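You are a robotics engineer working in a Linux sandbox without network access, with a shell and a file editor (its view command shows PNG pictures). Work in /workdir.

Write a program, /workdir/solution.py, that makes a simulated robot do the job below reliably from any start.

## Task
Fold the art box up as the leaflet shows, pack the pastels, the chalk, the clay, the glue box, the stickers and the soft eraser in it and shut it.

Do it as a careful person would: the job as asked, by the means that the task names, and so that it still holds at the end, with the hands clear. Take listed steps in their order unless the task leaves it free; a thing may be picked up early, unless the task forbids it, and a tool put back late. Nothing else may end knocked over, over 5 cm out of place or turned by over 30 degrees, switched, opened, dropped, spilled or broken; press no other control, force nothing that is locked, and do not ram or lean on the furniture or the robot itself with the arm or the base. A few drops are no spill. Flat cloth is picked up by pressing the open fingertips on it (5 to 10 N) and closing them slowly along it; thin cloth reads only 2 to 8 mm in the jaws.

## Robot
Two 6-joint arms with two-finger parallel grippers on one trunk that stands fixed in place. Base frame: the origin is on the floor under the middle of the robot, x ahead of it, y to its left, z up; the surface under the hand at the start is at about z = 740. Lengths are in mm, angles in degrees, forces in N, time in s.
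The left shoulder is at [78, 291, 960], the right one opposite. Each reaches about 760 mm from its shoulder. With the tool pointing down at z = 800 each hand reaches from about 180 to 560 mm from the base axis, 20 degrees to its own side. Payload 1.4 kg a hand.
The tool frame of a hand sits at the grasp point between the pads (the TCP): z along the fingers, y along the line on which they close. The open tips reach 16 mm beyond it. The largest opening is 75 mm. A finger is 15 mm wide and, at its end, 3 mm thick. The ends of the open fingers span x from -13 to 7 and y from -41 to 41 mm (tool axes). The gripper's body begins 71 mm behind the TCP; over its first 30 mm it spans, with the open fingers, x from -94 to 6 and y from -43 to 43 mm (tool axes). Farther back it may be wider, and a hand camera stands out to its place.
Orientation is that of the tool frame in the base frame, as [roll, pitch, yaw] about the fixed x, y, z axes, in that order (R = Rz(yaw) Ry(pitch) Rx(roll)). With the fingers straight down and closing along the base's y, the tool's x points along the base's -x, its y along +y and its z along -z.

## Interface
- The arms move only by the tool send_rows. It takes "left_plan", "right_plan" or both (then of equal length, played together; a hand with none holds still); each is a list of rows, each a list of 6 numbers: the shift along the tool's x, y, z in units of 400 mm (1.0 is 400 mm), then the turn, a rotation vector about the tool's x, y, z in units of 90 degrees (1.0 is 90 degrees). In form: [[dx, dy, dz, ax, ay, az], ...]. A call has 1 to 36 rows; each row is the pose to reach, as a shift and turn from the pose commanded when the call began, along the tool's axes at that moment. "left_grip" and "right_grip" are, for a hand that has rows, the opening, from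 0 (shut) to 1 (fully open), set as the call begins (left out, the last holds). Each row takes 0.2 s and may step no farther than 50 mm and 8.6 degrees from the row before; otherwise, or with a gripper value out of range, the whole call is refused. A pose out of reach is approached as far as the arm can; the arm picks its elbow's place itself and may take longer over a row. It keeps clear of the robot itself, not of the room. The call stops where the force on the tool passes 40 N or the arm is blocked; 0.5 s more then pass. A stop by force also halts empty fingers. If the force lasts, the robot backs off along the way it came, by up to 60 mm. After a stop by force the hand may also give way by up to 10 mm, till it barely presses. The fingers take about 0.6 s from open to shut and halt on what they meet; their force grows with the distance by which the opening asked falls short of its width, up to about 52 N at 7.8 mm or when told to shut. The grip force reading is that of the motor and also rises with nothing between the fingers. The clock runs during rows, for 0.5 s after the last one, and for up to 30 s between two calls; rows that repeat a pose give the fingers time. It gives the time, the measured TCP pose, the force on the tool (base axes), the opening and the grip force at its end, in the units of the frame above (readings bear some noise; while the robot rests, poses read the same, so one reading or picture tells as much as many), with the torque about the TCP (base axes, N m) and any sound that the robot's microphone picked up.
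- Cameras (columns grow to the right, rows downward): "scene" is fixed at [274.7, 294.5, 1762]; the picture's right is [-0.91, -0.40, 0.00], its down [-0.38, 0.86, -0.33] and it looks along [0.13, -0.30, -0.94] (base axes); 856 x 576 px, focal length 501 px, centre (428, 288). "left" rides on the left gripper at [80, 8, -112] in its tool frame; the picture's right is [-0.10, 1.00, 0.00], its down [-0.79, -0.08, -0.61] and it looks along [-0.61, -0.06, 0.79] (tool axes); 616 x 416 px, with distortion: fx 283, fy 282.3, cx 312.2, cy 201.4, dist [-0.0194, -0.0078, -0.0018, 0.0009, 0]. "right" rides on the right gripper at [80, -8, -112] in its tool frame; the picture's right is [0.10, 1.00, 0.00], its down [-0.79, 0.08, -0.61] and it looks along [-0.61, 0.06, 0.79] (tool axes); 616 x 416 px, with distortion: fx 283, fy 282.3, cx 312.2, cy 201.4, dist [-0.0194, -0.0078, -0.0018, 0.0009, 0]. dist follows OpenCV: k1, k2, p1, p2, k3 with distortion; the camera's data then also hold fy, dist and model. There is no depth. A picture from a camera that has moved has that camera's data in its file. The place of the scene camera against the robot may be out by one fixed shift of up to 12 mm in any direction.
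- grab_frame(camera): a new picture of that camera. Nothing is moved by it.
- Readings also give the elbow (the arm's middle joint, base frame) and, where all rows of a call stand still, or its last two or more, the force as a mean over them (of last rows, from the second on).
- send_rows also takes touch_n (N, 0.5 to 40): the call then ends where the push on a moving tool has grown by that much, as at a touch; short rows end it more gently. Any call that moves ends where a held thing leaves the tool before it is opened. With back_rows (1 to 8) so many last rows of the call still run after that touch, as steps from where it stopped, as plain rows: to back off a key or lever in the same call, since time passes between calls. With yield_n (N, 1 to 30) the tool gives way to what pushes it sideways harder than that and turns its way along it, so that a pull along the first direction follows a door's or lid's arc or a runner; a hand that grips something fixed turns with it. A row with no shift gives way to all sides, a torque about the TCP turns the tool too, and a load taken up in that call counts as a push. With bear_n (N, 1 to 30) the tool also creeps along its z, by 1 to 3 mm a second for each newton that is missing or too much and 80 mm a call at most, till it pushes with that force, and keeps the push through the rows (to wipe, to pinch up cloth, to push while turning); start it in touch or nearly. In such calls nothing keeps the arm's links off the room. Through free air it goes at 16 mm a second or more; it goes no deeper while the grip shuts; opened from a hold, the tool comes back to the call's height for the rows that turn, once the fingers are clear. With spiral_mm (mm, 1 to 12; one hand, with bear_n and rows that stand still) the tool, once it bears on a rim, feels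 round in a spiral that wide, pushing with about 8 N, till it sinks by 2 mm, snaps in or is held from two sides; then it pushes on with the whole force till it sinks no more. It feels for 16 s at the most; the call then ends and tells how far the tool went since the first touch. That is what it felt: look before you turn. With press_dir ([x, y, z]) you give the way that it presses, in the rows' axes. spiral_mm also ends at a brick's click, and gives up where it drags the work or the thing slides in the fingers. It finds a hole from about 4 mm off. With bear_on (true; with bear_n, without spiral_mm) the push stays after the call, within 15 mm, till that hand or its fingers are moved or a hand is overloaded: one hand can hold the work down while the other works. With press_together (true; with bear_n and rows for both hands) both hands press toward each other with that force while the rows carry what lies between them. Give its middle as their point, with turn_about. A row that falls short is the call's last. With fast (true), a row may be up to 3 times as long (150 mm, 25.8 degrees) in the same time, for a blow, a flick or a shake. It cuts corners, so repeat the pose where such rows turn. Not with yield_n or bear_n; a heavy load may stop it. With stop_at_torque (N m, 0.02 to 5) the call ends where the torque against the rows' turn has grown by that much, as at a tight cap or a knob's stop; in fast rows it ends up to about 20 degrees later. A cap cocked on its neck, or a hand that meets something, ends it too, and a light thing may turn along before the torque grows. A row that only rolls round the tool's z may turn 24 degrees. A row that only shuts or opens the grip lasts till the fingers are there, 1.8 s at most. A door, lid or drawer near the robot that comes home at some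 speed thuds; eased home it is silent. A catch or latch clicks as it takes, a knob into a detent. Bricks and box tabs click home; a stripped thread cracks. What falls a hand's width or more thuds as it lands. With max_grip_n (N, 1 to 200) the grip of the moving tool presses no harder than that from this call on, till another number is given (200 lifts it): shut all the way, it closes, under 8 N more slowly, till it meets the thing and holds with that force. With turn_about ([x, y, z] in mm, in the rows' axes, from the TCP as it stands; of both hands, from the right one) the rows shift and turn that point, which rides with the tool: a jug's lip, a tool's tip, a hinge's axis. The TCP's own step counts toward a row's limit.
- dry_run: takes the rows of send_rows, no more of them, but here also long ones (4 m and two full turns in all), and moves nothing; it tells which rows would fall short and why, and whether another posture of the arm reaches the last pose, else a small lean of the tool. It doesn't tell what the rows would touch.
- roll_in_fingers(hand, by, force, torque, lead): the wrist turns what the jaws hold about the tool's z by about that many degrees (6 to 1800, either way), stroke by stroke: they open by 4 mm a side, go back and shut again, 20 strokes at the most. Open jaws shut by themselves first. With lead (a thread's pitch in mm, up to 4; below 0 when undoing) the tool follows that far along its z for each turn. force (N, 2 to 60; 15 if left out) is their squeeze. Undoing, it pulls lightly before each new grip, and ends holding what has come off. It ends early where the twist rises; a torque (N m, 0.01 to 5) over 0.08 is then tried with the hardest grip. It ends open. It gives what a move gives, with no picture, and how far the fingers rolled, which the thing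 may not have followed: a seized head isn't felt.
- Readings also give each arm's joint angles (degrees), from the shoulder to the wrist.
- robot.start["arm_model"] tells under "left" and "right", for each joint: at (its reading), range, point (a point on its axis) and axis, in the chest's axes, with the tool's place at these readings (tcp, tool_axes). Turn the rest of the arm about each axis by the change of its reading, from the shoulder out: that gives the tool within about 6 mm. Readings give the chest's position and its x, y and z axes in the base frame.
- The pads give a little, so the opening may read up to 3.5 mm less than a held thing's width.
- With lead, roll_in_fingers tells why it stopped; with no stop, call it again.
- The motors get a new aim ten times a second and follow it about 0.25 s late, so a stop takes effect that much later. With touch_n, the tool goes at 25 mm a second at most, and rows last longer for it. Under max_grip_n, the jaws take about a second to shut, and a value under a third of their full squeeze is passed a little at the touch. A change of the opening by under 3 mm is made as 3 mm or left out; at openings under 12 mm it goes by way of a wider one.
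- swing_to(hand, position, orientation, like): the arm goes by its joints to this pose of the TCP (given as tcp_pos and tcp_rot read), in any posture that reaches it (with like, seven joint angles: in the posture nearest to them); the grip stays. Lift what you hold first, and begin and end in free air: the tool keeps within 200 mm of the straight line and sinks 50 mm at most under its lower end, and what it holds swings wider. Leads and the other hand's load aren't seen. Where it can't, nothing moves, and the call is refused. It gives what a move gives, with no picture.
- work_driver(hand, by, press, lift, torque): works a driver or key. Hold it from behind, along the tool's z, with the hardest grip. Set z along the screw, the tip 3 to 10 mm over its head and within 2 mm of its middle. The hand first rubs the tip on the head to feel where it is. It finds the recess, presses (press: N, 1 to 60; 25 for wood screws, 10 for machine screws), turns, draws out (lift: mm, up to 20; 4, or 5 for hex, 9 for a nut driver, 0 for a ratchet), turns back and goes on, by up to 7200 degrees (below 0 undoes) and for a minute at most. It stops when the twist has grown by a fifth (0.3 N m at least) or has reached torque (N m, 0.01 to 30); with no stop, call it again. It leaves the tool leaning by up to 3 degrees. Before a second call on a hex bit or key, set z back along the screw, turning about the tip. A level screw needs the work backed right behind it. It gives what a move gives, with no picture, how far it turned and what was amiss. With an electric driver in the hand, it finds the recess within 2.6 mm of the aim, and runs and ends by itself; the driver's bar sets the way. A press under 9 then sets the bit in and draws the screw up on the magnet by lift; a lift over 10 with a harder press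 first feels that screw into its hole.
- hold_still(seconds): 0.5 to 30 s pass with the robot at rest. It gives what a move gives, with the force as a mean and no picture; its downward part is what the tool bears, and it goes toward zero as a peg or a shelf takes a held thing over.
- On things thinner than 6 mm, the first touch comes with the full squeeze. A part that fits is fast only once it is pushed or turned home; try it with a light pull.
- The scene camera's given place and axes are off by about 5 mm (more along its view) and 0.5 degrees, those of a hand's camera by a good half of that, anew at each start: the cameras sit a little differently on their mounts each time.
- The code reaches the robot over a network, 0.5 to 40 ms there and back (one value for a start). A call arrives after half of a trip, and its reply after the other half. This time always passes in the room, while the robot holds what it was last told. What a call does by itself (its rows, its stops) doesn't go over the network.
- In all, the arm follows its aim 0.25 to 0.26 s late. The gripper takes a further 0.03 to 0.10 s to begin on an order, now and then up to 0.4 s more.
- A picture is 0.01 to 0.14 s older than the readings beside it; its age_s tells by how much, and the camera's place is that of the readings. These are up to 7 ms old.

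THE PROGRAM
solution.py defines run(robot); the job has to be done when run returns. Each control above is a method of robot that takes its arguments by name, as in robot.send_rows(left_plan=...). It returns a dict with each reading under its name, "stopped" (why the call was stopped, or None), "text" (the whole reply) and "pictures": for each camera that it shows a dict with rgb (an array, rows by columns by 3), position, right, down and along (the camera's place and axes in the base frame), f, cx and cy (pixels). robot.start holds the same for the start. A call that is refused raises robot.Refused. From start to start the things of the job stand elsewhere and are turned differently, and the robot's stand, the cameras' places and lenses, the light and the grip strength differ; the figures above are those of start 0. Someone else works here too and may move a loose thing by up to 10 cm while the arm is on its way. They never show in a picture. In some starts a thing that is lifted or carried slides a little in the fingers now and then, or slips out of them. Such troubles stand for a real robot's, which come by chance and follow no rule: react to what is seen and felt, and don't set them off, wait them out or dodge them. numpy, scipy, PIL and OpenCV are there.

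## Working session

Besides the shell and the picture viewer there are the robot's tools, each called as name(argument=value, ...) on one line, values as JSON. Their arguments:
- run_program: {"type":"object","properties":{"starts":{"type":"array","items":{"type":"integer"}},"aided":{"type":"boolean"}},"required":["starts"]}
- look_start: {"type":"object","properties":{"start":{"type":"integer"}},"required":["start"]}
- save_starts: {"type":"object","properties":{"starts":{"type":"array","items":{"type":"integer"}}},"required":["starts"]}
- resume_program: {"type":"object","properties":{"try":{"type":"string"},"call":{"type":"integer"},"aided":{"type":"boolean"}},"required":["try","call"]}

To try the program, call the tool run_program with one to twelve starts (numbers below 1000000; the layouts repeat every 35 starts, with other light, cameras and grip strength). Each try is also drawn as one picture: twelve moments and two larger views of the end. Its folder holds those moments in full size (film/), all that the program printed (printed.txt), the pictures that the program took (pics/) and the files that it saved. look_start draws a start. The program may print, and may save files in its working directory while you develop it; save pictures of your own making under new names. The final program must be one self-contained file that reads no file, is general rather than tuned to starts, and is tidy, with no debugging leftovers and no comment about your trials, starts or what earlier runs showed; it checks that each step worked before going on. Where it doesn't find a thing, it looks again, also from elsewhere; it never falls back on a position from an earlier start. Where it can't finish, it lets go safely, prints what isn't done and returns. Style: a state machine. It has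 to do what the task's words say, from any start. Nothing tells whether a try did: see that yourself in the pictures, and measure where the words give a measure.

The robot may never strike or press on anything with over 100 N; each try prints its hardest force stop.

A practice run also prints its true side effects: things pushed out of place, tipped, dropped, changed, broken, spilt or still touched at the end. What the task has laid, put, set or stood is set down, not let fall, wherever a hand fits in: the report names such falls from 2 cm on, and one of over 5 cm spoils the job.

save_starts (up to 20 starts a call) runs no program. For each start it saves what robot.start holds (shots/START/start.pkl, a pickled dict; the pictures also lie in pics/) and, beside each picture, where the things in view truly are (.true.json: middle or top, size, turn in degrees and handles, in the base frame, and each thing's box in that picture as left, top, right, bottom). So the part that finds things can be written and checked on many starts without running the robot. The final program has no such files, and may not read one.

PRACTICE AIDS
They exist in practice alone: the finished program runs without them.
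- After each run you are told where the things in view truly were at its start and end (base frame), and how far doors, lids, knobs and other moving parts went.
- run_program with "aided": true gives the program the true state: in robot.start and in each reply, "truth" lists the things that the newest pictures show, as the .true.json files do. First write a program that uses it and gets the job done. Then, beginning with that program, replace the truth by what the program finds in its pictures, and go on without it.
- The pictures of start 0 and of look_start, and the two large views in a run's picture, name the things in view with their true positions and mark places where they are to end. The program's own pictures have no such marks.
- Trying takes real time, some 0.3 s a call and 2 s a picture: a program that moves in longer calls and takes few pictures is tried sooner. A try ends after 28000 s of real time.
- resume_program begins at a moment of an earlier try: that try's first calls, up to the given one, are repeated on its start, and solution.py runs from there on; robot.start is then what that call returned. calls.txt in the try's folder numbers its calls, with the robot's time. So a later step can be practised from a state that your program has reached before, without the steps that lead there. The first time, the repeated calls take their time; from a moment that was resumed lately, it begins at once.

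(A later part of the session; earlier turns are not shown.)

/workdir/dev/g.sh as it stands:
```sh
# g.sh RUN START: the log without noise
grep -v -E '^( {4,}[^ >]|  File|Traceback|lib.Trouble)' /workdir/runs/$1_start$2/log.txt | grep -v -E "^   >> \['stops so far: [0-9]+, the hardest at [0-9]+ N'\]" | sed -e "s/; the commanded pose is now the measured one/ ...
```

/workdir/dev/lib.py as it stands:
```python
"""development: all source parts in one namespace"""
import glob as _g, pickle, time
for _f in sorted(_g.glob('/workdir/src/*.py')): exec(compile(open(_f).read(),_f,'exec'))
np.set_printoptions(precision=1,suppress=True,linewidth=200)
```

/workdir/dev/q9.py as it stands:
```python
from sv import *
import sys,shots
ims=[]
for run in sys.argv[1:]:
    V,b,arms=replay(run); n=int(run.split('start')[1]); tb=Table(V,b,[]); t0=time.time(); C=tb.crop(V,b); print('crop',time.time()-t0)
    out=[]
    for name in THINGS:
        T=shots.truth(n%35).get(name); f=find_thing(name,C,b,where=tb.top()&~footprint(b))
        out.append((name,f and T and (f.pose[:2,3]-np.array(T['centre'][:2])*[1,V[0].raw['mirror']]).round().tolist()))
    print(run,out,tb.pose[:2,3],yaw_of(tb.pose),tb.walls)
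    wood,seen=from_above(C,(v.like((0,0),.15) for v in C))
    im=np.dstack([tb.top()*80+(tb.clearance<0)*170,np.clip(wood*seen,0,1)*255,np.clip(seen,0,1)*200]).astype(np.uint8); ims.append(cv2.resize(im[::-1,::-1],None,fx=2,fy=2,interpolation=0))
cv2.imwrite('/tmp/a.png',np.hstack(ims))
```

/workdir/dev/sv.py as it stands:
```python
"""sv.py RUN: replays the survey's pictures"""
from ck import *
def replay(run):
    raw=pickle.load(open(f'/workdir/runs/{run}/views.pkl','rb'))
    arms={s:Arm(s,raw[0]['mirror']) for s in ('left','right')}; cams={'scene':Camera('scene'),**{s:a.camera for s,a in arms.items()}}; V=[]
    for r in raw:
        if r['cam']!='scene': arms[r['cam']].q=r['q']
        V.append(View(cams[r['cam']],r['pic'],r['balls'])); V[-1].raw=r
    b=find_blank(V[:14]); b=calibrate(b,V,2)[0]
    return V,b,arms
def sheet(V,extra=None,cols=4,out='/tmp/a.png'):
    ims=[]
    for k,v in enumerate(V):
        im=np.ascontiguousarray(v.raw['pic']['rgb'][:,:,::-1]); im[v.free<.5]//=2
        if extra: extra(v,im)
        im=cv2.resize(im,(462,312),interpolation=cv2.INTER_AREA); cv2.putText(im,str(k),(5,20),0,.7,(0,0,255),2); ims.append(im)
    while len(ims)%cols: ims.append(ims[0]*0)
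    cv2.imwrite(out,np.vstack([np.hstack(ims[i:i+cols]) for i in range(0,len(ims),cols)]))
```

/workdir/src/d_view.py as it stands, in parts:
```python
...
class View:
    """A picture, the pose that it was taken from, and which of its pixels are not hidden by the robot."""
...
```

```bash
cd /workdir; cat src/k_job.py
```

```text
# ---------------------------------------------------------------- the job

WORK_PLACE, PACKING_PLACE = on_table(408, -50, -20), on_table(380, -20, 10)  # where both arms reach best
NEARLY = np.array([30, 7])  # how near the blank has to be drawn to a place

# what each thing is to lie on, or where it is to lie in the box (x, y, yaw)
PACKING = {'pastels': (-35, 30, 0), 'chalk': 'pastels', 'clay': (-35, -35, 0), 'glue box': (49, 0, 90),
           'stickers': 'glue box', 'soft eraser': 'clay'}

SIDES = dict(near=(0, 110), far=(0, 110))
FRONT_EARS = dict(far_front_ear=(-60, 120), near_front_ear=(-60, 120))
BACK_EARS = dict(near_back_ear=(-60, 120), far_back_ear=(-60, 120))
FRONT = dict(front=(0, 95), top=(0, 90), inner=(0, 100))
LID = dict(back=(0, 92), lid=(0, 95), flap=(-10, 110), near_wing=(0, 110), far_wing=(0, 110))

# For each state: how often it may be entered, the state to go on with after trouble in it, the creases that
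# have to be measured again then, and what is left undone if the job ends in it.
State = namedtuple('State', 'patience fallback creases undone')
UNFOLDED, UNSHUT = 'the box is not folded up, nothing is packed and it is not shut', 'the box is not shut'
STATES = {
    'survey': State(4, 'survey', {}, UNFOLDED),
    'plan_work': State(5, 'plan_work', {}, UNFOLDED),
    'drag_blank': State(14, 'plan_work', {}, UNFOLDED),
    'hook_side': State(5, 'drag_blank', SIDES, UNFOLDED),
    'carry_blank': State(5, 'drag_blank', SIDES, UNFOLDED),
    'raise_sides': State(10, 'raise_sides', SIDES, UNFOLDED),
    'front_ears': State(16, 'front_ears', FRONT_EARS, UNFOLDED),
    'raise_front': State(6, 'front_ears', {'front': (0, 80), **FRONT_EARS}, UNFOLDED),
    'roll_front': State(4, 'roll_front', FRONT, UNFOLDED),
    'lock_front': State(4, 'roll_front', FRONT, UNFOLDED),
    'back_ears': State(10, 'back_ears', BACK_EARS, UNFOLDED),
    'raise_lid': State(4, 'raise_lid', LID, UNFOLDED),
    'fold_wings': State(20, 'fold_wings', LID, UNFOLDED),
    'fold_flap': State(8, 'fold_flap', LID, UNFOLDED),
    'set_box': State(6, 'set_box', LID, UNSHUT),
    'pack': State(24, 'pack', {}, UNSHUT),
    'lower_lid': State(4, 'fold_wings', LID, UNSHUT),
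    'tuck_flap': State(4, 'check_lid', LID, UNSHUT),
    'press_lid': State(4, 'check_lid', LID, UNSHUT),
    'check_lid': State(8, 'fold_wings', LID, UNSHUT),
    'recover': State(20, None, {}, None),
}


class Job(Mover):
    """The job as a state machine: each state is a method that gives the name of the next."""
    stops = None  # the places to which the blank is still to be drawn; it is hooked at the last
    place = along = None  # where the tray is made, and where its front wall is hooked
    filled = False  # whether all things are packed
    closing = None  # the left hand's path for shutting the lid

    def __init__(self, robot):
        super().__init__(robot)
        self.visits, self.working = Counter(), 'survey'

    def step(self, state):
        """Runs a state and gives the next one, or None at the end."""
        self.visits[state] += 1
        self.working = self.working if state == 'recover' else state
        if self.visits[state] > STATES[state].patience:
            return self.give_up()
        try:
            return getattr(self, state)()
        except (Trouble, self.robot.Refused) as trouble:
            print(f'{state}: {trouble}')
            return 'recover'

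    def free_hands(self):
        self.hold, self.pressing = None, False
        loads = [self.let_go(arm) for arm in (self.right, self.left)]
        for arm in (self.right, self.left, self.right):
            with contextlib.suppress(NoWay):
                self.rest(arm)
        return [load.name for load in loads if load]

    def recover(self):
        """Frees the hands after trouble and looks how things stand."""
        state, dropped = STATES[self.working], self.free_hands()
        if self.working == 'survey':
            self.reset(1)
            return 'survey'
        try:
            self.look(2.5 * ON_TABLE, **state.creases)
        except Lost:
            self.seek_box()
            self.look(2.5 * ON_TABLE, **state.creases)
        if state.creases:
            self.inspect(self.left if self.locked else self.right, **state.creases)
        for name in dropped:
            self.find_again(name, looks=2)
        return state.fallback

    def give_up(self):
        with contextlib.suppress(Trouble, self.robot.Refused):
            self.free_hands()
        print(f'Not done: {STATES[self.working].undone}.')
        if STATES[self.working].undone == UNSHUT and self.unpacked():
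            print(f'Not packed: {", ".join(self.unpacked())}.')

    def in_the_way(self, floors, margin=14):
        """The things that the box would meet in these places."""
        rim = rim_of(placed(self.box))[::3]
        rim = np.vstack([app(floor, rim) for floor in floors])
        return [name for name in THINGS if name in self.blocks and self.blocks[name].room(rim, 0).min() < margin]

    def passing(self, stops):
        """The places through which the blank passes on its way by some stops."""
        return [blend(a, b, part) for a, b in zip([self.box.floor] + stops, stops) for part in np.linspace(0, 1, 7)[1:]]

    def can_drag(self, stops):
        there = copy.copy(self)
        with contextlib.suppress(NoWay):
            for stop in stops:
                for _ in range(3):
                    if (gap(there.box.floor, stop) > NEARLY).any():
                        there.box = there.box.but(there.plan_drag(stop)[0][-1])
            return (gap(there.box.floor, stops[-1]) <= NEARLY).all()
        return False

    def plan_stops(self, start):
        """The stops on the blank's way to where it is hooked, with a detour if that spares moving a thing."""
        here, rim = self.box.floor, rim_of(placed(self.box))[::3]
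        detours = [pose(blend(here, start, 0.5)[:3, 3] + [x, y, 0], blend(here, start, turn)[:3, :3])
                   for x, y in itertools.product(range(-100, 101, 25), range(-120, 121, 40)) for turn in (0.25, 0.5, 0.75, 1)]
        detours = [T for T in detours if self.table.depth(app(T, [0, 50, 0])) > 50 and self.table.room(app(T, rim), 0).min() > 10]

        def cost(stops):
            met = [self.blocks[name] for margin in (5, 22) for name in self.in_the_way(self.passing(stops), margin)]
            bother = sum(60 + min(stretch(arm, block.pose[:3, 3]) for arm in (self.left, self.right)) for block in met)
            return bother + sum(120 + gap(a, b) @ [1, 3] for a, b in zip([here] + stops, stops))

        routes = sorted([[start]] + [[T, start] for T in detours], key=cost)
        return next((stops for stops in routes[:8] if len(stops) == 1 or self.can_drag(stops)), [start])

    def work_places(self, along):
        """The places for making the tray, with the front wall hooked there: (worth, place, things in the way, along)."""
        table, choices = self.table, tray_ways(along)
        places = np.array([on_table(*p) for p in itertools.product(range(385, 476, 15), range(-178, 63, 16), range(-40, -9, 5))])
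        slack = self.left.solve(places[:, None] @ np.array(carry_path(np.eye(4), np.eye(4))))[1].min(1)
        for ways in choices:
            places, slack = places[slack > 2], slack[slack > 2]
            slack = np.minimum(slack, np.max([self.right.solve(places[:, None] @ poses_of(way.path))[1].min(1) for way in ways], 0))
        rim = rim_of(placed(self.box))[::3]
        for place, worth in zip(places[slack > 2], np.minimum(slack[slack > 2], 7)):
            dragged = np.vstack([app(blend(self.box.floor, place, part), rim) for part in (0.25, 0.5, 0.75, 1)])
            room = min(table.room(dragged[-len(rim):], -10).min(),
                       table.depth(app(place, [(-10, -87, 0), (-10, 87, 0), (along - 20, -215, 0)])).min())
            overhang = max(-table.depth(app(place, [(-101, -87, 0), (-101, 87, 0)])).min(), 0)
            if room > 12:
                rooms = {name: block.room(dragged, 0).min() for name, block in self.blocks.items() if name in THINGS}
                crowded = {name for name in rooms if rooms[name] < 22}.union(self.cramping(place, along))
                room = min([room, 36] + [rooms[name] for name in rooms if name not in crowded])
                tight = max(270 - app(place, [-101, -87, 0])[0], 0) + max(45 - table.depth(app(place, [0, 84, 0])), 0) / 2
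                worth += room / 6 - overhang / 10 - tight / 2 - along / 30 - gap(place, WORK_PLACE) @ [0.04, 0.2] - 4 * len(crowded)
                yield worth, place, crowded, along

    def cramping(self, place, along):
        """The things that would be in the right hand's way as it makes the tray at a place."""
        low = low_sweep(along)
        return [name for name in THINGS if name in self.blocks and self.blocks[name].room(app(place, low[:, :3]), low[:, 3]).min() < 14]

    def plan_work(self):
        """Chooses where the blank is to be hooked and where the tray is to be made, and clears that place."""
        for arm in (self.left, self.right):
            self.rest(arm)
            self.grip(arm, OPEN)
        places = sorted((option for along in FRONT_HOOKS for option in self.work_places(along)), key=lambda option: -option[0])
        for worth, self.place, crowded, self.along in places[:120]:
            cleared = copy.copy(self)
            cleared.box = self.box.but(self.place)
            cleared.blocks = {name: block for name, block in self.blocks.items() if name not in crowded}
            if all(cleared.best_way(self.right, ways) for ways in tray_ways(self.along)[::-1]):
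                starts = [(shift, pose(shift * self.table.pose[:3, 0]) @ self.place) for shift in range(-36, 49, 12)]
                ease, start = max(((cleared.hooking(start, 23) - abs(shift) / 8, start) for shift, start in starts), key=lambda pair: pair[0])
                if ease > -np.inf:
                    self.stops = self.plan_stops(start)
                    names = [name for name in THINGS if name in self.in_the_way(self.passing(self.stops), 22) + self.cramping(self.place, self.along)]
                    self.log('work', round(worth, 1), self.place[:2, 3], round(yaw_of(self.place)), [(*T[:2, 3].round().astype(int).tolist(), round(yaw_of(T))) for T in self.stops], crowded, names, self.along)
                    self.clear_away(names)
                    return 'drag_blank'
        raise Trouble('there is no room to fold the box')

    def clear_away(self, names, floors=()):
        """Puts things aside, out of the box's way through these places and to its work place."""
        floors = [self.box.floor, *floors, *self.passing(self.stops), self.place, self.place @ pose([0, -70, 0])]
        boxes = [self.box.but(floor) for floor in floors]
        while names:
            name, *names = sorted(names, key=lambda name: not self.plan_move(name, self.free_spots(name, boxes)))
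            self.park(name, boxes)

    def off_edge(self, point, margin):
        """Whether a fingertip that hooks card at a point comes down well on the table or else well beside it."""
        return abs(self.table.depth(point) - 5) > margin

    def hooking(self, floor, margin):
        """How easily the hands can take the blank up where its floor is and carry it to the work place; -inf if not at all."""
        there = copy.copy(self)
        there.box = self.box.but(floor)
        if (self.off_edge(app(floor, SIDE_EDGE[:3, 3]), margin) and there.room_for(there.box) > -8
                and there.margin(self.left, carry_path(floor, self.place), 20, skip=[*PANELS, 'partner']).min() > 4):
            return (there.best_way(self.right, far_press_ways()) or [-np.inf])[0]
        return -np.inf

    def creased(self):
        """Whether both sides stand far enough off the table for a finger to raise them."""
        return self.box.angles['far'] > 8 and self.box.angles['near'] > 40

    def drag_blank(self):
        """Draws the flat blank to where it is to be hooked."""
        for arm in (self.left, self.right):
            self.rest(arm)
        self.look(2.5 * ON_TABLE)
        if self.creased():
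            return 'raise_sides'
        if (gap(self.box.floor, self.stops[-1]) < NEARLY).all() and self.hooking(self.box.floor, 11) > -np.inf:
            self.stops = self.stops[-1:]
            return 'hook_side'
        if len(self.stops) > 1 and (gap(self.box.floor, self.stops[0]) < NEARLY).all():
            self.stops.pop(0)
        floors, poses = self.plan_drag(self.stops[0])
        self.log('drag', len(floors), len(poses), floors[-1][:2, 3].round(), round(yaw_of(floors[-1])))
        if self.in_the_way(floors[1:], 5):
            self.clear_away(self.in_the_way(floors[1:], 5), floors)
        else:
            self.drag_box(floors, poses, min(7 + self.visits['drag_blank'], 12))
        return 'drag_blank'

    def hook_side(self):
        """The right hand holds the far side down; the left takes the near side and turns the blank up, which creases both."""
        left, right = self.left, self.right
        self.hold_down(right, self.choose(right, far_press_ways()).path, 0)
        if self.box.angles['near'] < 50:
            self.hook(left, SIDE_HOOK)
            self.go({left: left.pose @ CENTRING}, {left: 0}, stride=5, wait=4, max_grip_n=200)
        else:
            self.slip_over(left, self.box['near'] @ SIDE_GRIP)
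            self.grip(left, 0, max_grip_n=200)
            self.follow(left, [Box(about_far(turn), {'near': angle})['near'] @ SIDE_GRIP for turn, angle in ((10, 48), (23, 26))], stride=10)
        self.rep('side', left)
        if left.opening < 1:
            raise Trouble('the near side is not in the jaws')
        grip = inv(self.box.floor) @ left.pose
        self.follow(left, [turned_up(grip, turn) for turn in (7, 14, 21, 27)], wait=1)
        self.follow(left, [turned_up(grip, turn) for turn in (21, 14, 9)])
        self.lift_off(right, 30)
        flat = self.box.but(far=22, near=25)
        self.box = flat.but(flat.floor @ about_far(30))
        self.rest(right)
        self.box = flat
        return 'carry_blank'

    def carry_blank(self):
        """Sets the blank down in its place and folds the near side over."""
        left, ends = self.left, (self.box.floor, self.place @ pose([-9, 0, 0]))
        path = carry_path(*ends)
        self.go({left: path[0]})
        self.go({left: path[1:5] + [up(path[5], 20)]}, turn=5)
        self.go({left: path[5]}, stride=4, wait=1)
        self.rep('landed', left)
        path = carry_path(*ends, np.clip(left.pose[2, 3] - path[5][2, 3] - 4, 0, 15))
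        self.go({left: path[6:9]}, wait=1)
        self.go({left: path[9:-1]}, wait=1)
        self.grip(left, 30, 4)
        self.box = self.box.but(self.place, near=60, far=18)
        self.go({left: path[-1]})
        self.approach(left, FLOOR_PRESS, OPEN)
        self.inspect(self.right, 2.5 * ON_TABLE, near=(30, 90), far=(0, 40))
        return 'raise_sides' if self.creased() else 'drag_blank'

    def raise_sides(self):
        self.hold_floor(self.place)
        side = next((side for side in ('far', 'near') if self.box.angles[side] < 80), None)
        if side is None:
            return 'front_ears'
        way, back = side_push_paths(self.box, side)
        self.approach(self.right, way, 40)
        self.follow(self.right, way[1], wait=1)
        self.follow(self.right, way[2:], stride=8, wait=2)
        self.follow(self.right, back, stride=8)
        self.box = self.box.but(**{side: 89, side + '_front_ear': -38, side + '_back_ear': -38})
        self.inspect(self.right, **{side: (20, 110), side + '_front_ear': (-60, 10)})
        return 'raise_sides'

    def front_ears(self):
        self.hold_floor(self.place)
        ear = next((ear for ear in ('far_front_ear', 'near_front_ear') if self.box.angles[ear] < 72), None)
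        if ear is None:
            return 'raise_front'
        self.fold(self.right, ear, ear_ways(self.box, ear), dwell=30)
        self.inspect(self.right, **{ear: (-40, 120)})
        return 'front_ears'

    def raise_front(self):
        self.hold_floor(self.place)
        paths = [front_hook_path(along) for along in sorted((-30, *FRONT_HOOKS), key=lambda along: abs(along - self.along))
                 if self.off_edge(app(self.box.floor, [along - 5, -203, 0]), 12)]
        paths = [path for path in paths if self.margin(self.right, self.box.floor @ poses_of(path), HOOK_OPENING).min() > 0]
        path = paths[(self.visits['raise_front'] - 1) % len(paths)] if paths else front_hook_path(self.along)
        self.hook(self.right, path)
        self.follow(self.right, [pose(shift) @ path[-1].pose for shift in ([0, -25, 0], [0, -50, 40])], stride=10)
        self.box = self.box.but(front=44)
        self.inspect(self.right, front=(0, 80))
        return 'roll_front' if self.box.angles['front'] > 25 else 'raise_front'

    def roll_front(self):
        self.hold_floor(self.place)
        right, paths = self.right, roll_paths(self.box)
        self.approach(right, paths[0][0], 60)
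        self.follow(right, paths[0][0][1])
        self.follow(right, paths[0][0][2:], stride=10)
        for path, opening in paths[1:]:
            self.follow(right, path, opening, stride=8)
        return 'lock_front'

    def lock_front(self):
        """Squeezes the inner wall upright, so that its tabs find their slots, and presses them home."""
        right, self.heard = self.right, ''
        self.follow(right, [clamp_step(29, -13, 3, -78), clamp_step(29, -5, 3, -81)], 0, turn=2, wait=2, max_grip_n=200)
        self.follow(right, clamp_step(29), 0, turn=3, wait=4, max_grip_n=6)
        self.follow(right, clamp_step(36, 0, 14), stride=6, wait=1)
        self.rep('slid', right)
        y = app(inv(self.box.floor) @ right.pose, TIP)[1] + 1
        self.follow(right, [clamp_step(30, y=y - 1), clamp_step(-12, y=y)], 16, wait=1, max_grip_n=200)
        self.follow(right, clamp_step(-10, y=y), 0, wait=3)
        self.follow(right, [clamp_step(-2, 0, force, y) for force in (4, 25)], stride=8, wait=2)
        self.rep('pressed', right)
        self.follow(right, [clamp_step(-2, y=y), clamp_step(-50, y=y)])
        self.box = self.box.but(front=90, top=85, inner=95, near=90, far=90, near_front_ear=90, far_front_ear=90)
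        if 'click' not in self.heard:
            raise Trouble('the tabs have not clicked home')
        self.locked = True
        return 'back_ears'

    def back_ears(self):
        self.hold_front()
        ear = next((ear for ear in ('near_back_ear', 'far_back_ear') if self.box.angles[ear] < 75), None)
        if ear is None:
            return 'raise_lid'
        self.sweep(self.left, self.choose(self.left, sweep_ways(self.box, ear)))
        self.box = self.box.but(**{ear: 92})
        self.inspect(self.left, **{ear: (-40, 120)})
        return 'back_ears'

    def raise_lid(self):
        self.hold_front()
        box = placed(self.box).but(back=0)
        courses = [(-abs(flap) / 10, course(box.but(tilted(box.floor, 14), back=-3), dict(back=92, flap=flap), dict(back=30, flap=0), box.floor))
                   for flap in (0, -10, 10)]
        self.fold(self.left, 'flap', [fold_way('flap', grip, *c) for grip in FLAP_GRIPS for c in courses])
        self.inspect(self.left, back=(0, 60))
        return 'fold_wings' if self.box.angles['back'] > 15 else 'raise_lid'

    def fold_wings(self):
        self.hold_front()
        wing = next((wing for wing in ('near_wing', 'far_wing') if self.box.angles[wing] < 81), None)
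        if wing is None:
            return 'fold_flap'
        box, way = placed(self.box), 1 if wing == 'far_wing' else -1
        grips = [pinch(36, 48 * way, slant * way, camera) for slant in (45, 60, 80) for camera in (1, -1)]
        courses = [(end / 10 - 6 * (end < 157) - abs(last - 40) / 10,
                    course(box, {'back': last, 'flap': -12 * (end > 150), wing: end}, {'back': 30, 'flap': 0, wing: let_go_at(end)}))
                   for last in (25, 47, 70) for end in ((157, 110, 90) if box.angles[wing] < 40 else (157, 152))]
        self.fold(self.left, wing, [fold_way(wing, grip, *c) for grip in grips for c in courses], dwell=30)
        self.inspect(self.left, back=(5, 60), **{wing: (0, 110)})
        return 'fold_wings'

    def fold_flap(self):
        self.hold_front()
        courses = [((end - 150) / 3 + last / 10, course(placed(self.box), dict(back=last, flap=end), dict(back=30, flap=let_go_at(end))))
                   for end in (150, 140, 130, 120) for last in (10, 20, 35)]
        self.fold(self.left, 'flap', [fold_way('flap', grip, *c) for grip in FLAP_GRIPS for c in courses])
        self.inspect(self.left, back=(5, 60), flap=(0, 110))
        return 'set_box' if self.box.angles['flap'] > 55 else 'fold_flap'

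    def set_box(self):
        """Slides the box to where both hands reach into it and it can be shut."""
        if self.filled:
            return 'lower_lid'
        self.hold_front()
        self.choose(self.left, closing_ways(self.box), PACKING_PLACE)
        return 'pack'

    def slots(self, name):
        """The places (worth, pose) in the box for a thing: its own, or if that is taken any that is free."""
        block, slot, floor = self.blocks[name], PACKING[name], self.box.floor @ pose([0, 0, CARD / 2])
        others = {key: other for key, other in self.blocks.items() if key != name and key in THINGS}
        tops = {key: other.pose @ pose([0, 0, other.size[2] / 2]) for key, other in others.items()
                if self.packed(key) and lies_flat(other, self.things(but=key))}
        own = [tops[slot]] if slot in tops else [] if slot in THINGS else [floor @ pose([*slot[:2], 0], Rz(slot[2]))]
        spare = [floor @ pose([x, y, 0], Rz(yaw)) for x, y, yaw in itertools.product(range(-70, 71, 10), range(-50, 61, 10), (0, 90))]
        for bases in (own, [*tops.values(), *spare]):
            laid = [Block(base @ pose([0, 0, block.size[2] / 2]), block.size) for base in bases]
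            free = [spot.pose for spot in laid if self.inside(spot)
                    and all(other.room(spot.outline(), 0).min() > 3 for other in others.values())]
            if free:
                break
        return [(0, T @ pose(R=Rz(yaw))) for T in free[::len(free) // 30 + 1] for yaw in range(0, 360, 90 if name == 'stickers' else 180)]

    def inside(self, block):
        """Whether a thing lies in the box, under its rim and clear of where the wings and the flap go."""
        corners = app(inv(self.box.floor), block.corners())
        return ((corners > [-94, -74, -5]) & (corners < [94, 87, 49])).all()

    def packed(self, name):
        """Whether a thing is in the box; one that lies aslant has to be well down in it."""
        block = self.blocks.get(name)
        return block is not None and self.inside(block) and (lies_flat(block, self.things(but=name)) or block.top() < TABLE + 36)

    def unpacked(self):
        return [] if self.filled else [name for name in PACKING if not self.packed(name)]

    def pack(self):
        """Packs one thing: if there is one, one that can be picked up as it lies."""
        self.release_front()
        self.look()
        for name in THINGS.keys() - self.blocks.keys():
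            with contextlib.suppress(Trouble):
                self.find_again(name)
        names = [name for name in self.unpacked() if name in self.blocks]
        if not self.unpacked():
            self.filled, self.blocks = True, {'table': self.table}
            return 'lower_lid'
        if not names:
            return self.give_up()
        options = [(name, self.slots(name)) for name in names if PACKING[name] not in names]
        for name, slots in sorted(options, key=lambda option: not self.plan_move(*option)):
            if self.move_thing(name, slots):
                return 'pack'
        self.park(names[self.visits['pack'] % len(names)], [self.box])
        return 'pack'

    def lower_lid(self):
        """Pushes the lid over till its wings are in the box and its flap lies on the right hand's inner finger."""
        left, right, raised = self.left, self.right, 2 + len(LID_RAISING)
        self.rest(left)
        self.hold_front()
        self.closing = path = self.choose(left, closing_ways(self.box)).path
        self.approach(left, path, 0)
        self.follow(left, path[1], wait=1)
        self.follow(left, path[2:raised], stride=12, wait=20)
        self.grip(right, HORN_OPENING)
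        self.hold, horn = None, horn_step(HORN_LEANS[0], 8, 1.5, 5)
        self.follow(right, [clamp_step(12), horn_step(HORN_LEANS[0], 6), horn], stride=8, wait=1)
        self.follow_both(path[raised:raised + len(LID_LOWERING)], horn, stride=8, wait=1)
        self.box = self.box.but(back=90, lid=62)
        self.look(back=(60, 92), lid=(20, 95))
        if self.box.angles['lid'] < 54:
            raise Trouble('the lid does not come down')
        return 'tuck_flap'

    def tuck_flap(self):
        """Stands the shoehorn up, so that the flap slides down it into the box as the lid is pushed on."""
        self.follow(self.right, [horn_step(lean) for lean in HORN_LEANS], turn=4, wait=1)
        self.follow(self.left, self.closing[-1 - len(LID_TUCKING):-1], stride=5, wait=2)
        self.box = self.box.but(lid=82, flap=100)
        self.look(lid=(45, 95))
        self.rep('tucked', self.left)
        if self.box.angles['lid'] < 74:
            raise Trouble('the flap does not go in')
        return 'press_lid'

    def press_lid(self):
        """Draws the shoehorn out and presses the lid home."""
        left, (far, steep) = self.left, HORN_LEANS
        T, out = inv(self.box.floor) @ left.pose, horn_step(far).pose
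        home = up(T, 55 - app(T, TIP)[2])
        self.follow_both(Step(up(T, -8), (0, 0, -7)), [horn_step((far + steep) / 2), out, out @ pose([0, 0, -35])],
                         {self.right: HORN_OPENING + 5}, stride=8, turn=6)
        self.rep('out', left)
        self.follow(left, Step(home, (0, 0, -9)), stride=6, wait=25)
        self.rep('pressed', left)
        self.box = self.box.but(lid=90, flap=90)
        self.follow(left, [home, up(home, 15)], stride=3)
        self.lift_off(left)
        return 'check_lid'

    def check_lid(self):
        """Looks whether the lid stays shut with the hands clear, and presses it again if it stands ajar."""
        self.inspect(self.right, back=(60, 92), lid=(20, 100))
        for arm in (self.right, self.left):
            self.rest(arm)
        ajar = 180 - self.box.angles['back'] - self.box.angles['lid']
        if ajar < 4:
            print('The box is folded up, packed and shut.')
            return None
        if ajar > 17:
            raise Trouble('the lid has come open')
        T = up(lid_step(self.box, 0, 90, 90, 130, 2, 20, 0).pose, -1)
        self.hold_down(self.left, [Step(up(T, 75)), Step(up(T, 45)), Step(T), Step(T, 12 * DOWN)], 0)
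        self.follow(self.left, Step(T, 12 * DOWN), wait=25)
        self.follow(self.left, [T, up(T, 15), up(T, 60)], stride=3)
        return 'check_lid'


def run(robot):
    job, state = Job(robot), 'survey'
    while state:
        state = job.step(state)
```

```bash
cd /workdir; cat >> dev/harness2.py <<'E'
def _copy(v):
    o=View.__new__(View); o.__dict__.update(v.__dict__); return o
View.__copy__=_copy
E
cd dev; cat ck.py; time python3 q9.py 069_start7 069_start4
```

```text
import sys; sys.path.insert(0,'/workdir/dev')
from mk2 import *
import harness2,io
harness2.LOG[0]=io.StringIO()
def load(run,state,k=0):
    f=sorted(glob.glob(f'/workdir/runs/{run}/k2_{state}_*.pkl'),key=lambda f:float(f.split('_')[-1][:-4]))[k]; ck=pickle.load(open(f,'rb'))
    j=MockJob.__new__(MockJob); j.__dict__.update(ck['d']); j.robot=Count(Mock(),ck['n']); j.mock=True
    for a in (j.left,j.right): a.__dict__.setdefault('holding',False)
    return j
if __name__=='__main__':
  for s in (18,14,0,2,13,25,32):
    j=load(f'058_start{s}','front_ears'); w,place,way=j.best_way(j.right,ear_ways(j.box,'far_front_ear'))
    out=[]
    for k in (9,11,12,13):
        T=place@way.path[k].pose; q=j.right.solve(T)[0]; c,r=j.right.kin.balls(q,3); c2,r2=j.left.kin.balls(j.left.q,60)
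        D=np.linalg.norm(c[:,None]-c2,axis=-1)-r[:,None]-r2; a,b=np.unravel_index(D.argmin(),D.shape)
        tr=j.table.room(c,r); out.append((k,round(D.min()),int(a),int(b),round(tr.min()),int(tr.argmin())))
    print(s,round(w),out,q, app(inv(place),c[40]))
crop 0.30802488327026367
069_start7 [('pastels', [3.0, 1.0]), ('glue box', [1.0, -2.0]), ('stickers', None), ('chalk', [3.0, 0.0]), ('clay', [2.0, 0.0]), ('soft eraser', [1.0, 1.0])] [ 217.8 -217.8] -45.0 [(array([ 0.7, -0.7,  0. ]), np.float64(978.6357851621818)), (array([-0.7, -0.7,  0. ]), np.float64(373.35238046649715))]
crop 0.2966289520263672
069_start4 [('pastels', [3.0, -0.0]), ('glue box', None), ('stickers', [-0.0, 2.0]), ('chalk', [2.0, 1.0]), ('clay', [-1.0, 3.0]), ('soft eraser', [-2.0, 0.0])] [ 217.8 -217.8] -45.0 [(array([ 0.7, -0.7,  0. ]), np.float64(992.7779207859127)), (array([-0.7, -0.7,  0. ]), np.float64(376.1808075912433))]
real	0m56.446s
user	0m57.592s
sys	0m4.078s
```

View /tmp/a.png

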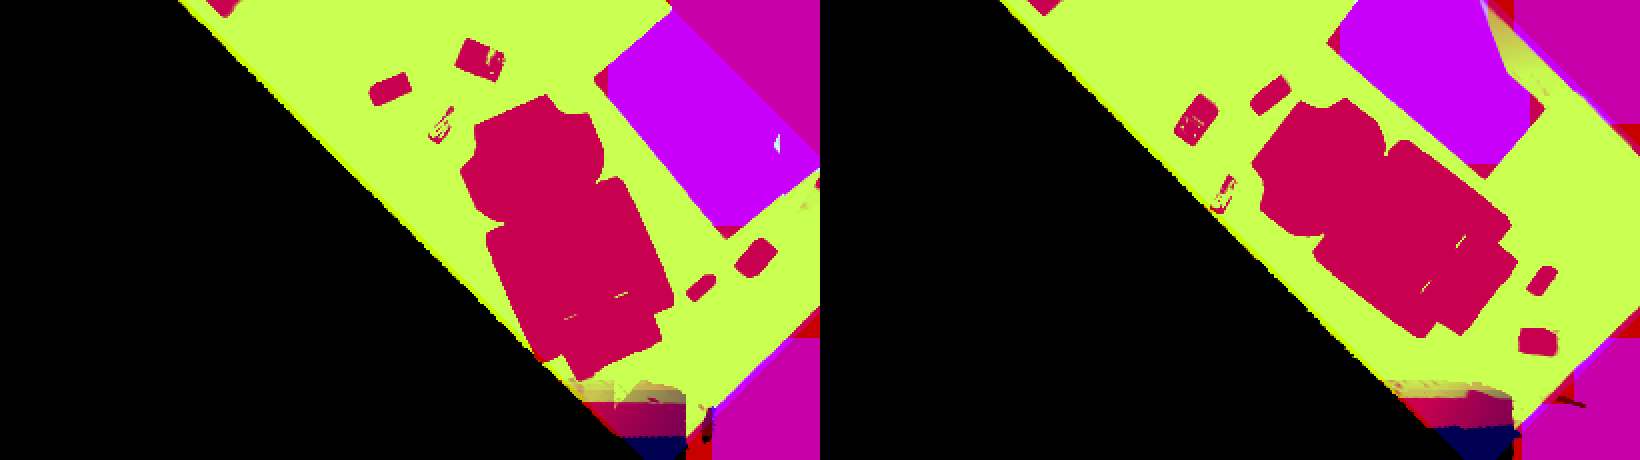

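```bash
cd /workdir; sh dev/g.sh 069 7 200 | head -150
```

```text
blank [ 359.2 -340.3] -66.2 err [1.2 0.7] -0.2 offsets [-0.6  0.4 -0.1 -0.4 -1.2  0.5 -0.2 -1.3  0.5  0.1 -0.1] [-0.4  0.   0.6 -3.3 -1.9  1.   0.3  3.1 -1.6 -0.1 -0.3]
things [('past', (3, 1, -1, 17)), ('glue', (1, -2, -5, 20)), ('stic', False), ('chal', (3, 0, 3, 21)), ('clay', (2, 0, 1, 18)), ('soft', (1, 1, -2, 16))]
table [ 217.8 -217.8] -45.0 [(array([ 0.7, -0.7,  0. ]), np.float64(978.6357851621818)), (array([-0.7, -0.7,  0. ]), np.float64(373.35238046649715))]
== plan_work at call 64, 101 s, cpu 30.4
work -12.4 [ 400. -130.] -15 [(280, -275, -28), (400, -130, -15)] {'clay'} [] 0
== drag_blank at call 71, 114 s, cpu 3.1
SNAP 0 look 0.94 [ 359. -340.] -66 err [ 0.2  0.3 -0. ] tilt 0 
drag 9 2 [ 308. -299.] -42
  poked: l tip [-69.6 111.2   0.2] err [-7.1 -2.7 -3.8] [-0.5  1.9 -0.4] F [-1.9 -0.5 10.7] w 0.0
  poked: r tip [  3.6 -50.3   1.7] err [ 5.   6.  -0.7] [ 1.3 -1.   0.2] F [-0.5 -0.3 10.2] w 0.0
   >> ["left hand out of reach, approached as far as the arm can: row 16 (row 16: the arm would meet the robot's body; short by 3.0 mm and 0.0 degrees)"]
PRINT drag_blank: a move fell short
== recover at call 80, 134 s, cpu 0.4
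  lost 0.19
SNAP 1 look 0.94 [ 302. -300.] -55 err [ 0.  -0.8 -0. ] tilt 0 
== plan_work at call 88, 148 s, cpu 0.5
work -12.4 [ 400. -130.] -15 [(301, -295, -25), (400, -130, -15)] {'clay'} [] 0
== drag_blank at call 93, 152 s, cpu 2.4
SNAP 2 look 0.95 [ 302. -300.] -55 err [ 0.1 -0.8 -0. ] tilt 0 
drag 9 2 [ 301. -295.] -25
  poked: l tip [ -5.4 173.8  -0.8] err [-9.6 -1.5 -4.8] [-0.2  2.3 -0.4] F [-4.  -0.2 12.5] w 0.0
  poked: r tip [  4.7 -50.5   1.8] err [ 6.7  6.3 -0.6] [ 1.4 -1.6 -0.1] F [ 1.6  0.5 11. ] w 0.0
  drawn: l tip [-108.8  149.6   -1.9] err [-0.1  8.2 -5.7] [0.8 0.4 1.8] F [5.1 3.  8.2] w 0.0
  drawn: r tip [ 22.3 -41.1   1.7] err [-3.4  1.3 -0.7] [ 0.6  0.7 -0.4] F [-5.2 -1.9  8. ] w 0.0
SNAP 3 look 0.94 [ 305. -296.] -42 err [0.8 0.1 0.1] tilt 0 
== drag_blank at call 103, 177 s, cpu 0.6
SNAP 4 look 0.96 [ 304. -296.] -42 err [ 0.3 -0.2  0.2] tilt 0 
drag 9 2 [ 301. -295.] -25
  poked: l tip [ 58.3 279.1  -1.5] err [-10.8  -1.   -5.5] [-0.   2.5 -0.3] F [-3.4 -0.1 12.5] w 0.0
  poked: r tip [  4.7 -52.1   1.8] err [ 6.6  3.8 -0.7] [ 0.8 -1.4  0. ] F [ 0.8  0.5 11.6] w 0.0
  drawn: l tip [-41.8 280.3  -3. ] err [-2.7 -2.2 -6.7] [0.3 0.8 0.1] F [ 5.9 -1.2  8.9] w 0.0
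  drawn: r tip [ 21.9 -51.8   1.4] err [ 7.4  2.7 -0.9] [ 0.8 -2.   0.3] F [-3.9  0.   9.9] w 0.0
SNAP 5 look 0.96 [ 300. -297.] -26 err [0.2 0.  0.2] tilt 0 
== drag_blank at call 118, 206 s, cpu 0.7
SNAP 6 look 0.96 [ 300. -297.] -26 err [-0.   0.   0.2] tilt 0 
drag 9 2 [ 392. -144.] -16
  OFF left [115.5  16.9] call 132 [51.9 63.1 73.1  5.8 87.2 85.6] [52.1 69.  75.7 13.9 90.2 84.1]
  poked: l tip [ 57.  116.   -1.8] err [-11.    5.7  -5.8] [ 1.5  2.7 -0.4] F [-3.   2.3 15.3] w 0.0
  poked: r tip [  64.1 -114.7    1. ] err [ 0.7  1.3 -0.4] [ 0.1 -0.2 -0.2] F [-0.8  0.3 10.5] w 0.0
  drawn: l tip [ 55.8 338.   -2.1] err [-4.4 -7.4 -4.6] [-0.2  0.7 -1.1] F [ 1.5 -6.1  9.4] w 0.0
  drawn: r tip [108.2 120.2   0.5] err [ 2.6 -3.3 -0.2] [-0.3 -0.4 -0.2] F [ 0.3 -4.7 12.3] w 0.0
SNAP 7 look 0.95 [ 405. -140.] -15 err [ 0.1 -0.   0.1] tilt 0 
== drag_blank at call 134, 239 s, cpu 0.7
SNAP 8 look 0.96 [ 405. -140.] -14 err [-0.3 -0.6  0.2] tilt 0 
== hook_side at call 139, 244 s, cpu 0.2
plan 7
  OFF left [26.9  5.5] call 150 [ 64.5  21.9 124.6 -13.   97.3 -54.9] [ 63.7  21.9 123.8 -17.3  99.3 -56. ]
  side: l tip [-105.5   17.4   98.6] err [ 8.2 -3.4  9.6] [-0.8 -1.8 -0.4] F [ 3.7 -0.5 -0.8] w 2.0
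  OFF left [18.8  2.9] call 152 [ 57.   22.6  98.7  19.1  86.6 -57.1] [ 56.   22.9  97.3  17.7  87.1 -57.4]
== carry_blank at call 155, 280 s, cpu 0.2
  landed: l tip [-109.9   20.1   32.6] err [ 7.5 -4.8 10.9] [-0.9 -2.1 -0.5] F [-1.4  1.   3.7] w 2.0
SNAP 9 near far 0.84 [ 399. -129.] -15 err [0.9 0.  0.2] tilt 0 far=18 near=55/58
  evidence [[103.0, 143.0], [72.0, 75.0]]
== raise_sides at call 164, 296 s, cpu 0.4
SNAP 10 far far_front_ear 0.80 [ 396. -128.] -16 err [-0.8 -0.2  0.2] tilt 0 far=91 ffe=-37
  evidence [[156.0, 204.0], [25.0, 35.0]]
== raise_sides at call 176, 334 s, cpu 0.5
  CLOSE right 1 [-41.3 -10.6  14.6]
SNAP 11 near near_front_ear 0.85 [ 395. -127.] -16 err [-2.5  0.7  0. ] tilt 0 near=91/88 nfe=-40
  evidence [[98.0, 121.0], [29.0, 35.0]]
== raise_sides at call 184, 352 s, cpu 0.4
== front_ears at call 184, 352 s, cpu 0.0
plan 12
  grip: r tip [ 128.4 -113.7   36. ] err [1.1 3.8 2.4] [ 0.4 -0.1  0.3] F [1.3 0.1 0.2] w 2.3
  bent: r tip [ 82.3 -51.   35.4] err [ 5.  -3.5  2.1] [-0.5 -0.9  0.1] F [ 1.8 -1.2  0.7] w 2.3
SNAP 12 far_front_ear 0.81 [ 395. -127.] -16 err [-2.8  0.7 -0.1] tilt 0 near=90/88 ffe=86
  evidence [[76.0, 98.0]]
== front_ears at call 197, 377 s, cpu 0.5
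plan -26
  grip: r tip [-128.3 -116.6   34.7] err [ 0.8 -0.6  1.2] [-0.3 -0.4 -0.1] F [0.7 0.9 0.2] w 2.3
  bent: r tip [-57.  -97.8  35.8] err [3.9 0.1 2.6] [-0.2 -1.1 -1. ] F [ 0.3 -0.8  0.5] w 2.3
SNAP 13 near_front_ear 0.80 [ 395. -127.] -16 err [-2.7  0.9  0. ] tilt 0 nfe=26
  evidence [[27.0, 41.0]]
== front_ears at call 209, 396 s, cpu 0.5
plan 12
  grip: r tip [ -81.  -119.3   34.7] err [2.  2.6 1.1] [ 0.1 -0.3  0.1] F [ 1.1  0.2 -0.1] w 2.0
  bent: r tip [-76.5 -49.9  34.3] err [ 1.3 -2.4  0.7] [-0.4 -0.2 -0.5] F [-0.1 -1.1  1.3] w 2.0
SNAP 14 near_front_ear 0.83 [ 395. -127.] -16 err [-2.6  0.5 -0.1] tilt 0 nfe=86
  evidence [[55.0, 73.0]]
== front_ears at call 222, 426 s, cpu 0.6
== raise_front at call 222, 426 s, cpu 0.0
SNAP 15 front 0.78 [ 395. -127.] -17 err [-2.6  0.7  0. ] tilt 0 front=44
  evidence [[64.0, 82.0]]
== roll_front at call 232, 446 s, cpu 0.5
== lock_front at call 241, 460 s, cpu 0.1
   >> ['heard: click, click']
  slid: r tip [  1.  -84.7  10.2] err [ 1.  -1.5 -6.8] [-0.5 -0.6  0.6] F [ 0.2 -0.4  8.7] w 9.2
  pressed: r tip [  0.2 -83.5  53.7] err [ 0.2  0.2 -1.3] [-0.4 -0.1  0.2] F [ 1.   0.3 25.9] w 0.0
== back_ears at call 248, 474 s, cpu 0.1
  front: r tip [ -0.  -83.9  19. ] err [-0.  -0.7  1. ] [-0.2 -0.1  0.1] F [-1.1  0.1  1.9] w 8.6
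plan 13
  swept 62: l tip [-112.3   66.5   27.1] err [-7.4  3.2  0.2] [-0.1  1.4  0. ] F [-0.3  0.4  0.1] w 61.4
  swept 0: l tip [-98.2  55.9  28.4] err [1.8 8.9 0.4] [0.6 0.  1. ] F [-1.5  2.6 -0.1] w 5.6
  swept 40: l tip [-100.    50.6   83.5] err [-0.   3.6 -4.5] [0.7 0.4 0.2] F [-0.   0.7 -2.1] w 39.6
SNAP 16 near_back_ear 0.84 [ 396. -132.] -16 err [-1.5 -0.   0. ] tilt 0 nbe=90 top=85/92 inner=95/89
  evidence [[35.0, 45.0]]
== back_ears at call 258, 492 s, cpu 0.7
plan 5 (array([ 370., -180.]), 18)
SNAP 17 back 0.84 [ 375. -180.] 18 err [-0.3  0.1  0.2] tilt 0 top=85/92 inner=95/89 back=-1
  swept 62: l tip [112.9  65.3  30. ] err [7.8 2.  3.1] [-0.2 -1.1  0.7] F [-1.9  4.6  0.3] w 61.7
  swept 0: l tip [99.4 54.5 29.7] err [-0.6  7.5  1.7] [ 1.   0.3 -0.7] F [-0.6  3.7  0.4] w 6.3
  swept 40: l tip [99.2 48.5 80.9] err [-0.8  1.5 -7.1] [ 0.5  0.3 -0.3] F [-2.5  4.7 -0.3] w 40.3
SNAP 18 far_back_ear 0.84 [ 377. -183.] 17 err [ 0.4 -0.1 -0. ] tilt 0 fbe=91 top=84/92 inner=94/89
  evidence [[53.0, 70.0]]
== back_ears at call 272, 514 s, cpu 1.0
== raise_lid at call 272, 514 s, cpu 0.0
plan 6 (array([ 395., -180.]), -14)
SNAP 19 back 0.89 [ 398. -182.] -14 err [-1.   0.4  0.2] tilt 0 top=84/91 inner=94/89 back=0
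SNAP 20 back 0.86 [ 401. -187.] -14 err  tilt 13 top=84/91 inner=94/89 back=-2
  grip: l tip [-54.2 336.2  -4.2] err [ 0.5  0.5 -2.4] [-0.1  0.1  0.1] F [ 0.2 -0.9 -0.2] w 2.0
  bent: l tip [-53.3 133.  204.3] err [ 0.2  5.8 -0.1] [ 0.5 -0.2 -0. ] F [-1.3  1.6 -0.8] w 2.0
SNAP 21 back 0.81 [ 401. -187.] -14 err [-0.5 -1.7  0.1] tilt 0 top=84/92 inner=94/89 back=27?
  evidence [[76.0, 114.0]]
== fold_wings at call 293, 545 s, cpu 1.5
plan 16
  grip: l tip [-132.9  248.4   83.6] err [ 0.2 -0.7  0.3] [-0.1  0.  -0.1] F [-0.2 -0.4  0.4] w 2.0
  bent: l tip [-83.7 237.8 110. ] err [ 1.1 -0.   2.2] [-0.1 -1.5 -0.8] F [-1.1 -0.8 -0.3] w 2.0
SNAP 22 back near_wing 0.80 [ 404. -188.] -15 err [-0.1 -2.   0. ] tilt 0 top=84/92 inner=93/89 back=27? nw=54
  evidence [[88.0, 122.0], [40.0, 53.0]]
== fold_wings at call 305, 569 s, cpu 4.4
plan 13 (array([ 395., -180.]), 2)
SNAP 23 back 0.82 [ 399. -182.] 1 err [-0.3 -0.3  0.1] tilt 0 top=84/91 inner=93/89 back=26
  grip: l tip [-118.6  236.3  109.2] err [-0.1  0.6 -0.2] [-0.2  0.  -0.1] F [-1.4 -0.7 -0.6] w 2.0
  bent: l tip [-64.  199.4 144.7] err [ 1.3  0.6 -0.3] [-0.4 -1.4 -1.2] F [-1.4  0.4  0.4] w 2.0
SNAP 24 back near_wing 0.80 [ 401. -182.] 2 err [-1.2 -1.1 -0.2] tilt 0 top=84/91 inner=93/89 back=27? nw=88
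  evidence [[83.0, 118.0], [62.0, 75.0]]
== fold_wings at call 323, 613 s, cpu 13.7
plan 13 (array([ 420., -180.]), 34)
SNAP 25 back 0.78 [ 425. -180.] 34 err [0.1 0.  0.2] tilt 0 top=84/91 inner=93/89 back=26
  grip: l tip [133.7 248.9  81.6] err [ 0.6 -0.4 -1.3] [-0.4  0.3  0.1] F [-0.5  0.8  0.4] w 2.0
  bent: l tip [ 64.4 201.9 142.2] err [ 0.5  1.1 -0.9] [0.1 0.7 0.7] F [ 1.3 -0.4  0.7] w 2.0
SNAP 26 back far_wing 0.78 [ 429. -180.] 34 err [-0.5 -1.1  0.2] tilt 0 top=84/91 inner=93/89 back=26? fw=96/92
  evidence [[81.0, 111.0], [73.0, 111.0]]
== fold_wings at call 341, 650 s, cpu 5.9
== fold_flap at call 341, 650 s, cpu 0.0
plan 2 (array([ 445., -105.]), -14)
SNAP 27 back 0.85 [ 449. -108.] -14 err [-0.2  0.3 -0.1] tilt 0 top=84/91 inner=93/90 back=25
  grip: l tip [ -0.8 311.1 104.8] err [-0.8  0.7 -2.6] [-0.2  0.3  0. ] F [ 0.2  0.7 -0.3] w 2.0
  bent: l tip [  0.7 269.   47.6] err [ 0.7 -0.4 -0.9] [-1.6  0.1  0.1] F [-1.4  1.   0.6] w 2.0
SNAP 28 back flap 0.83 [ 450. -108.] -14 err [-1.3 -0.4 -0.2] tilt 0 top=84/91 inner=93/90 back=22? flap=79?
  evidence [[17.0, 18.0], [53.0, 68.0]]
== set_box at call 358, 678 s, cpu 4.8
plan -2 (array([ 420., -155.]), -6)
SNAP 29 back 0.87 [ 423. -156.] -6 err [-0.9  0.5  0.1] tilt 0 top=84/91 inner=93/90 back=21
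== pack at call 363, 683 s, cpu 0.7
SNAP 30 look 0.86 [ 424. -156.] -6 err [-0.6  0.6  0.2] tilt 0 top=84/90 inner=93/90
  found glue box [ 382.9 -689.4  750. ] err [ 2.8 -3.2  0. ] 0 (72, 40, 20) tilt 0 views 2
  pick glue box right [2.5 5.2]
  at glue box: r tip [  15.6 -534.9    5.1] err [ 0.6 -1.4  1.2] [ 0.  -0.1 -0.2] F [ 0.5 -0.3 -0.9] w 66.0
  lifted: r tip [  14.8 -533.6   36.6] err [-1.3  1.4 -7.3] [ 0.5  0.6 -0. ] F [ 0.1 -0.3 -0.3] w 38.9
```

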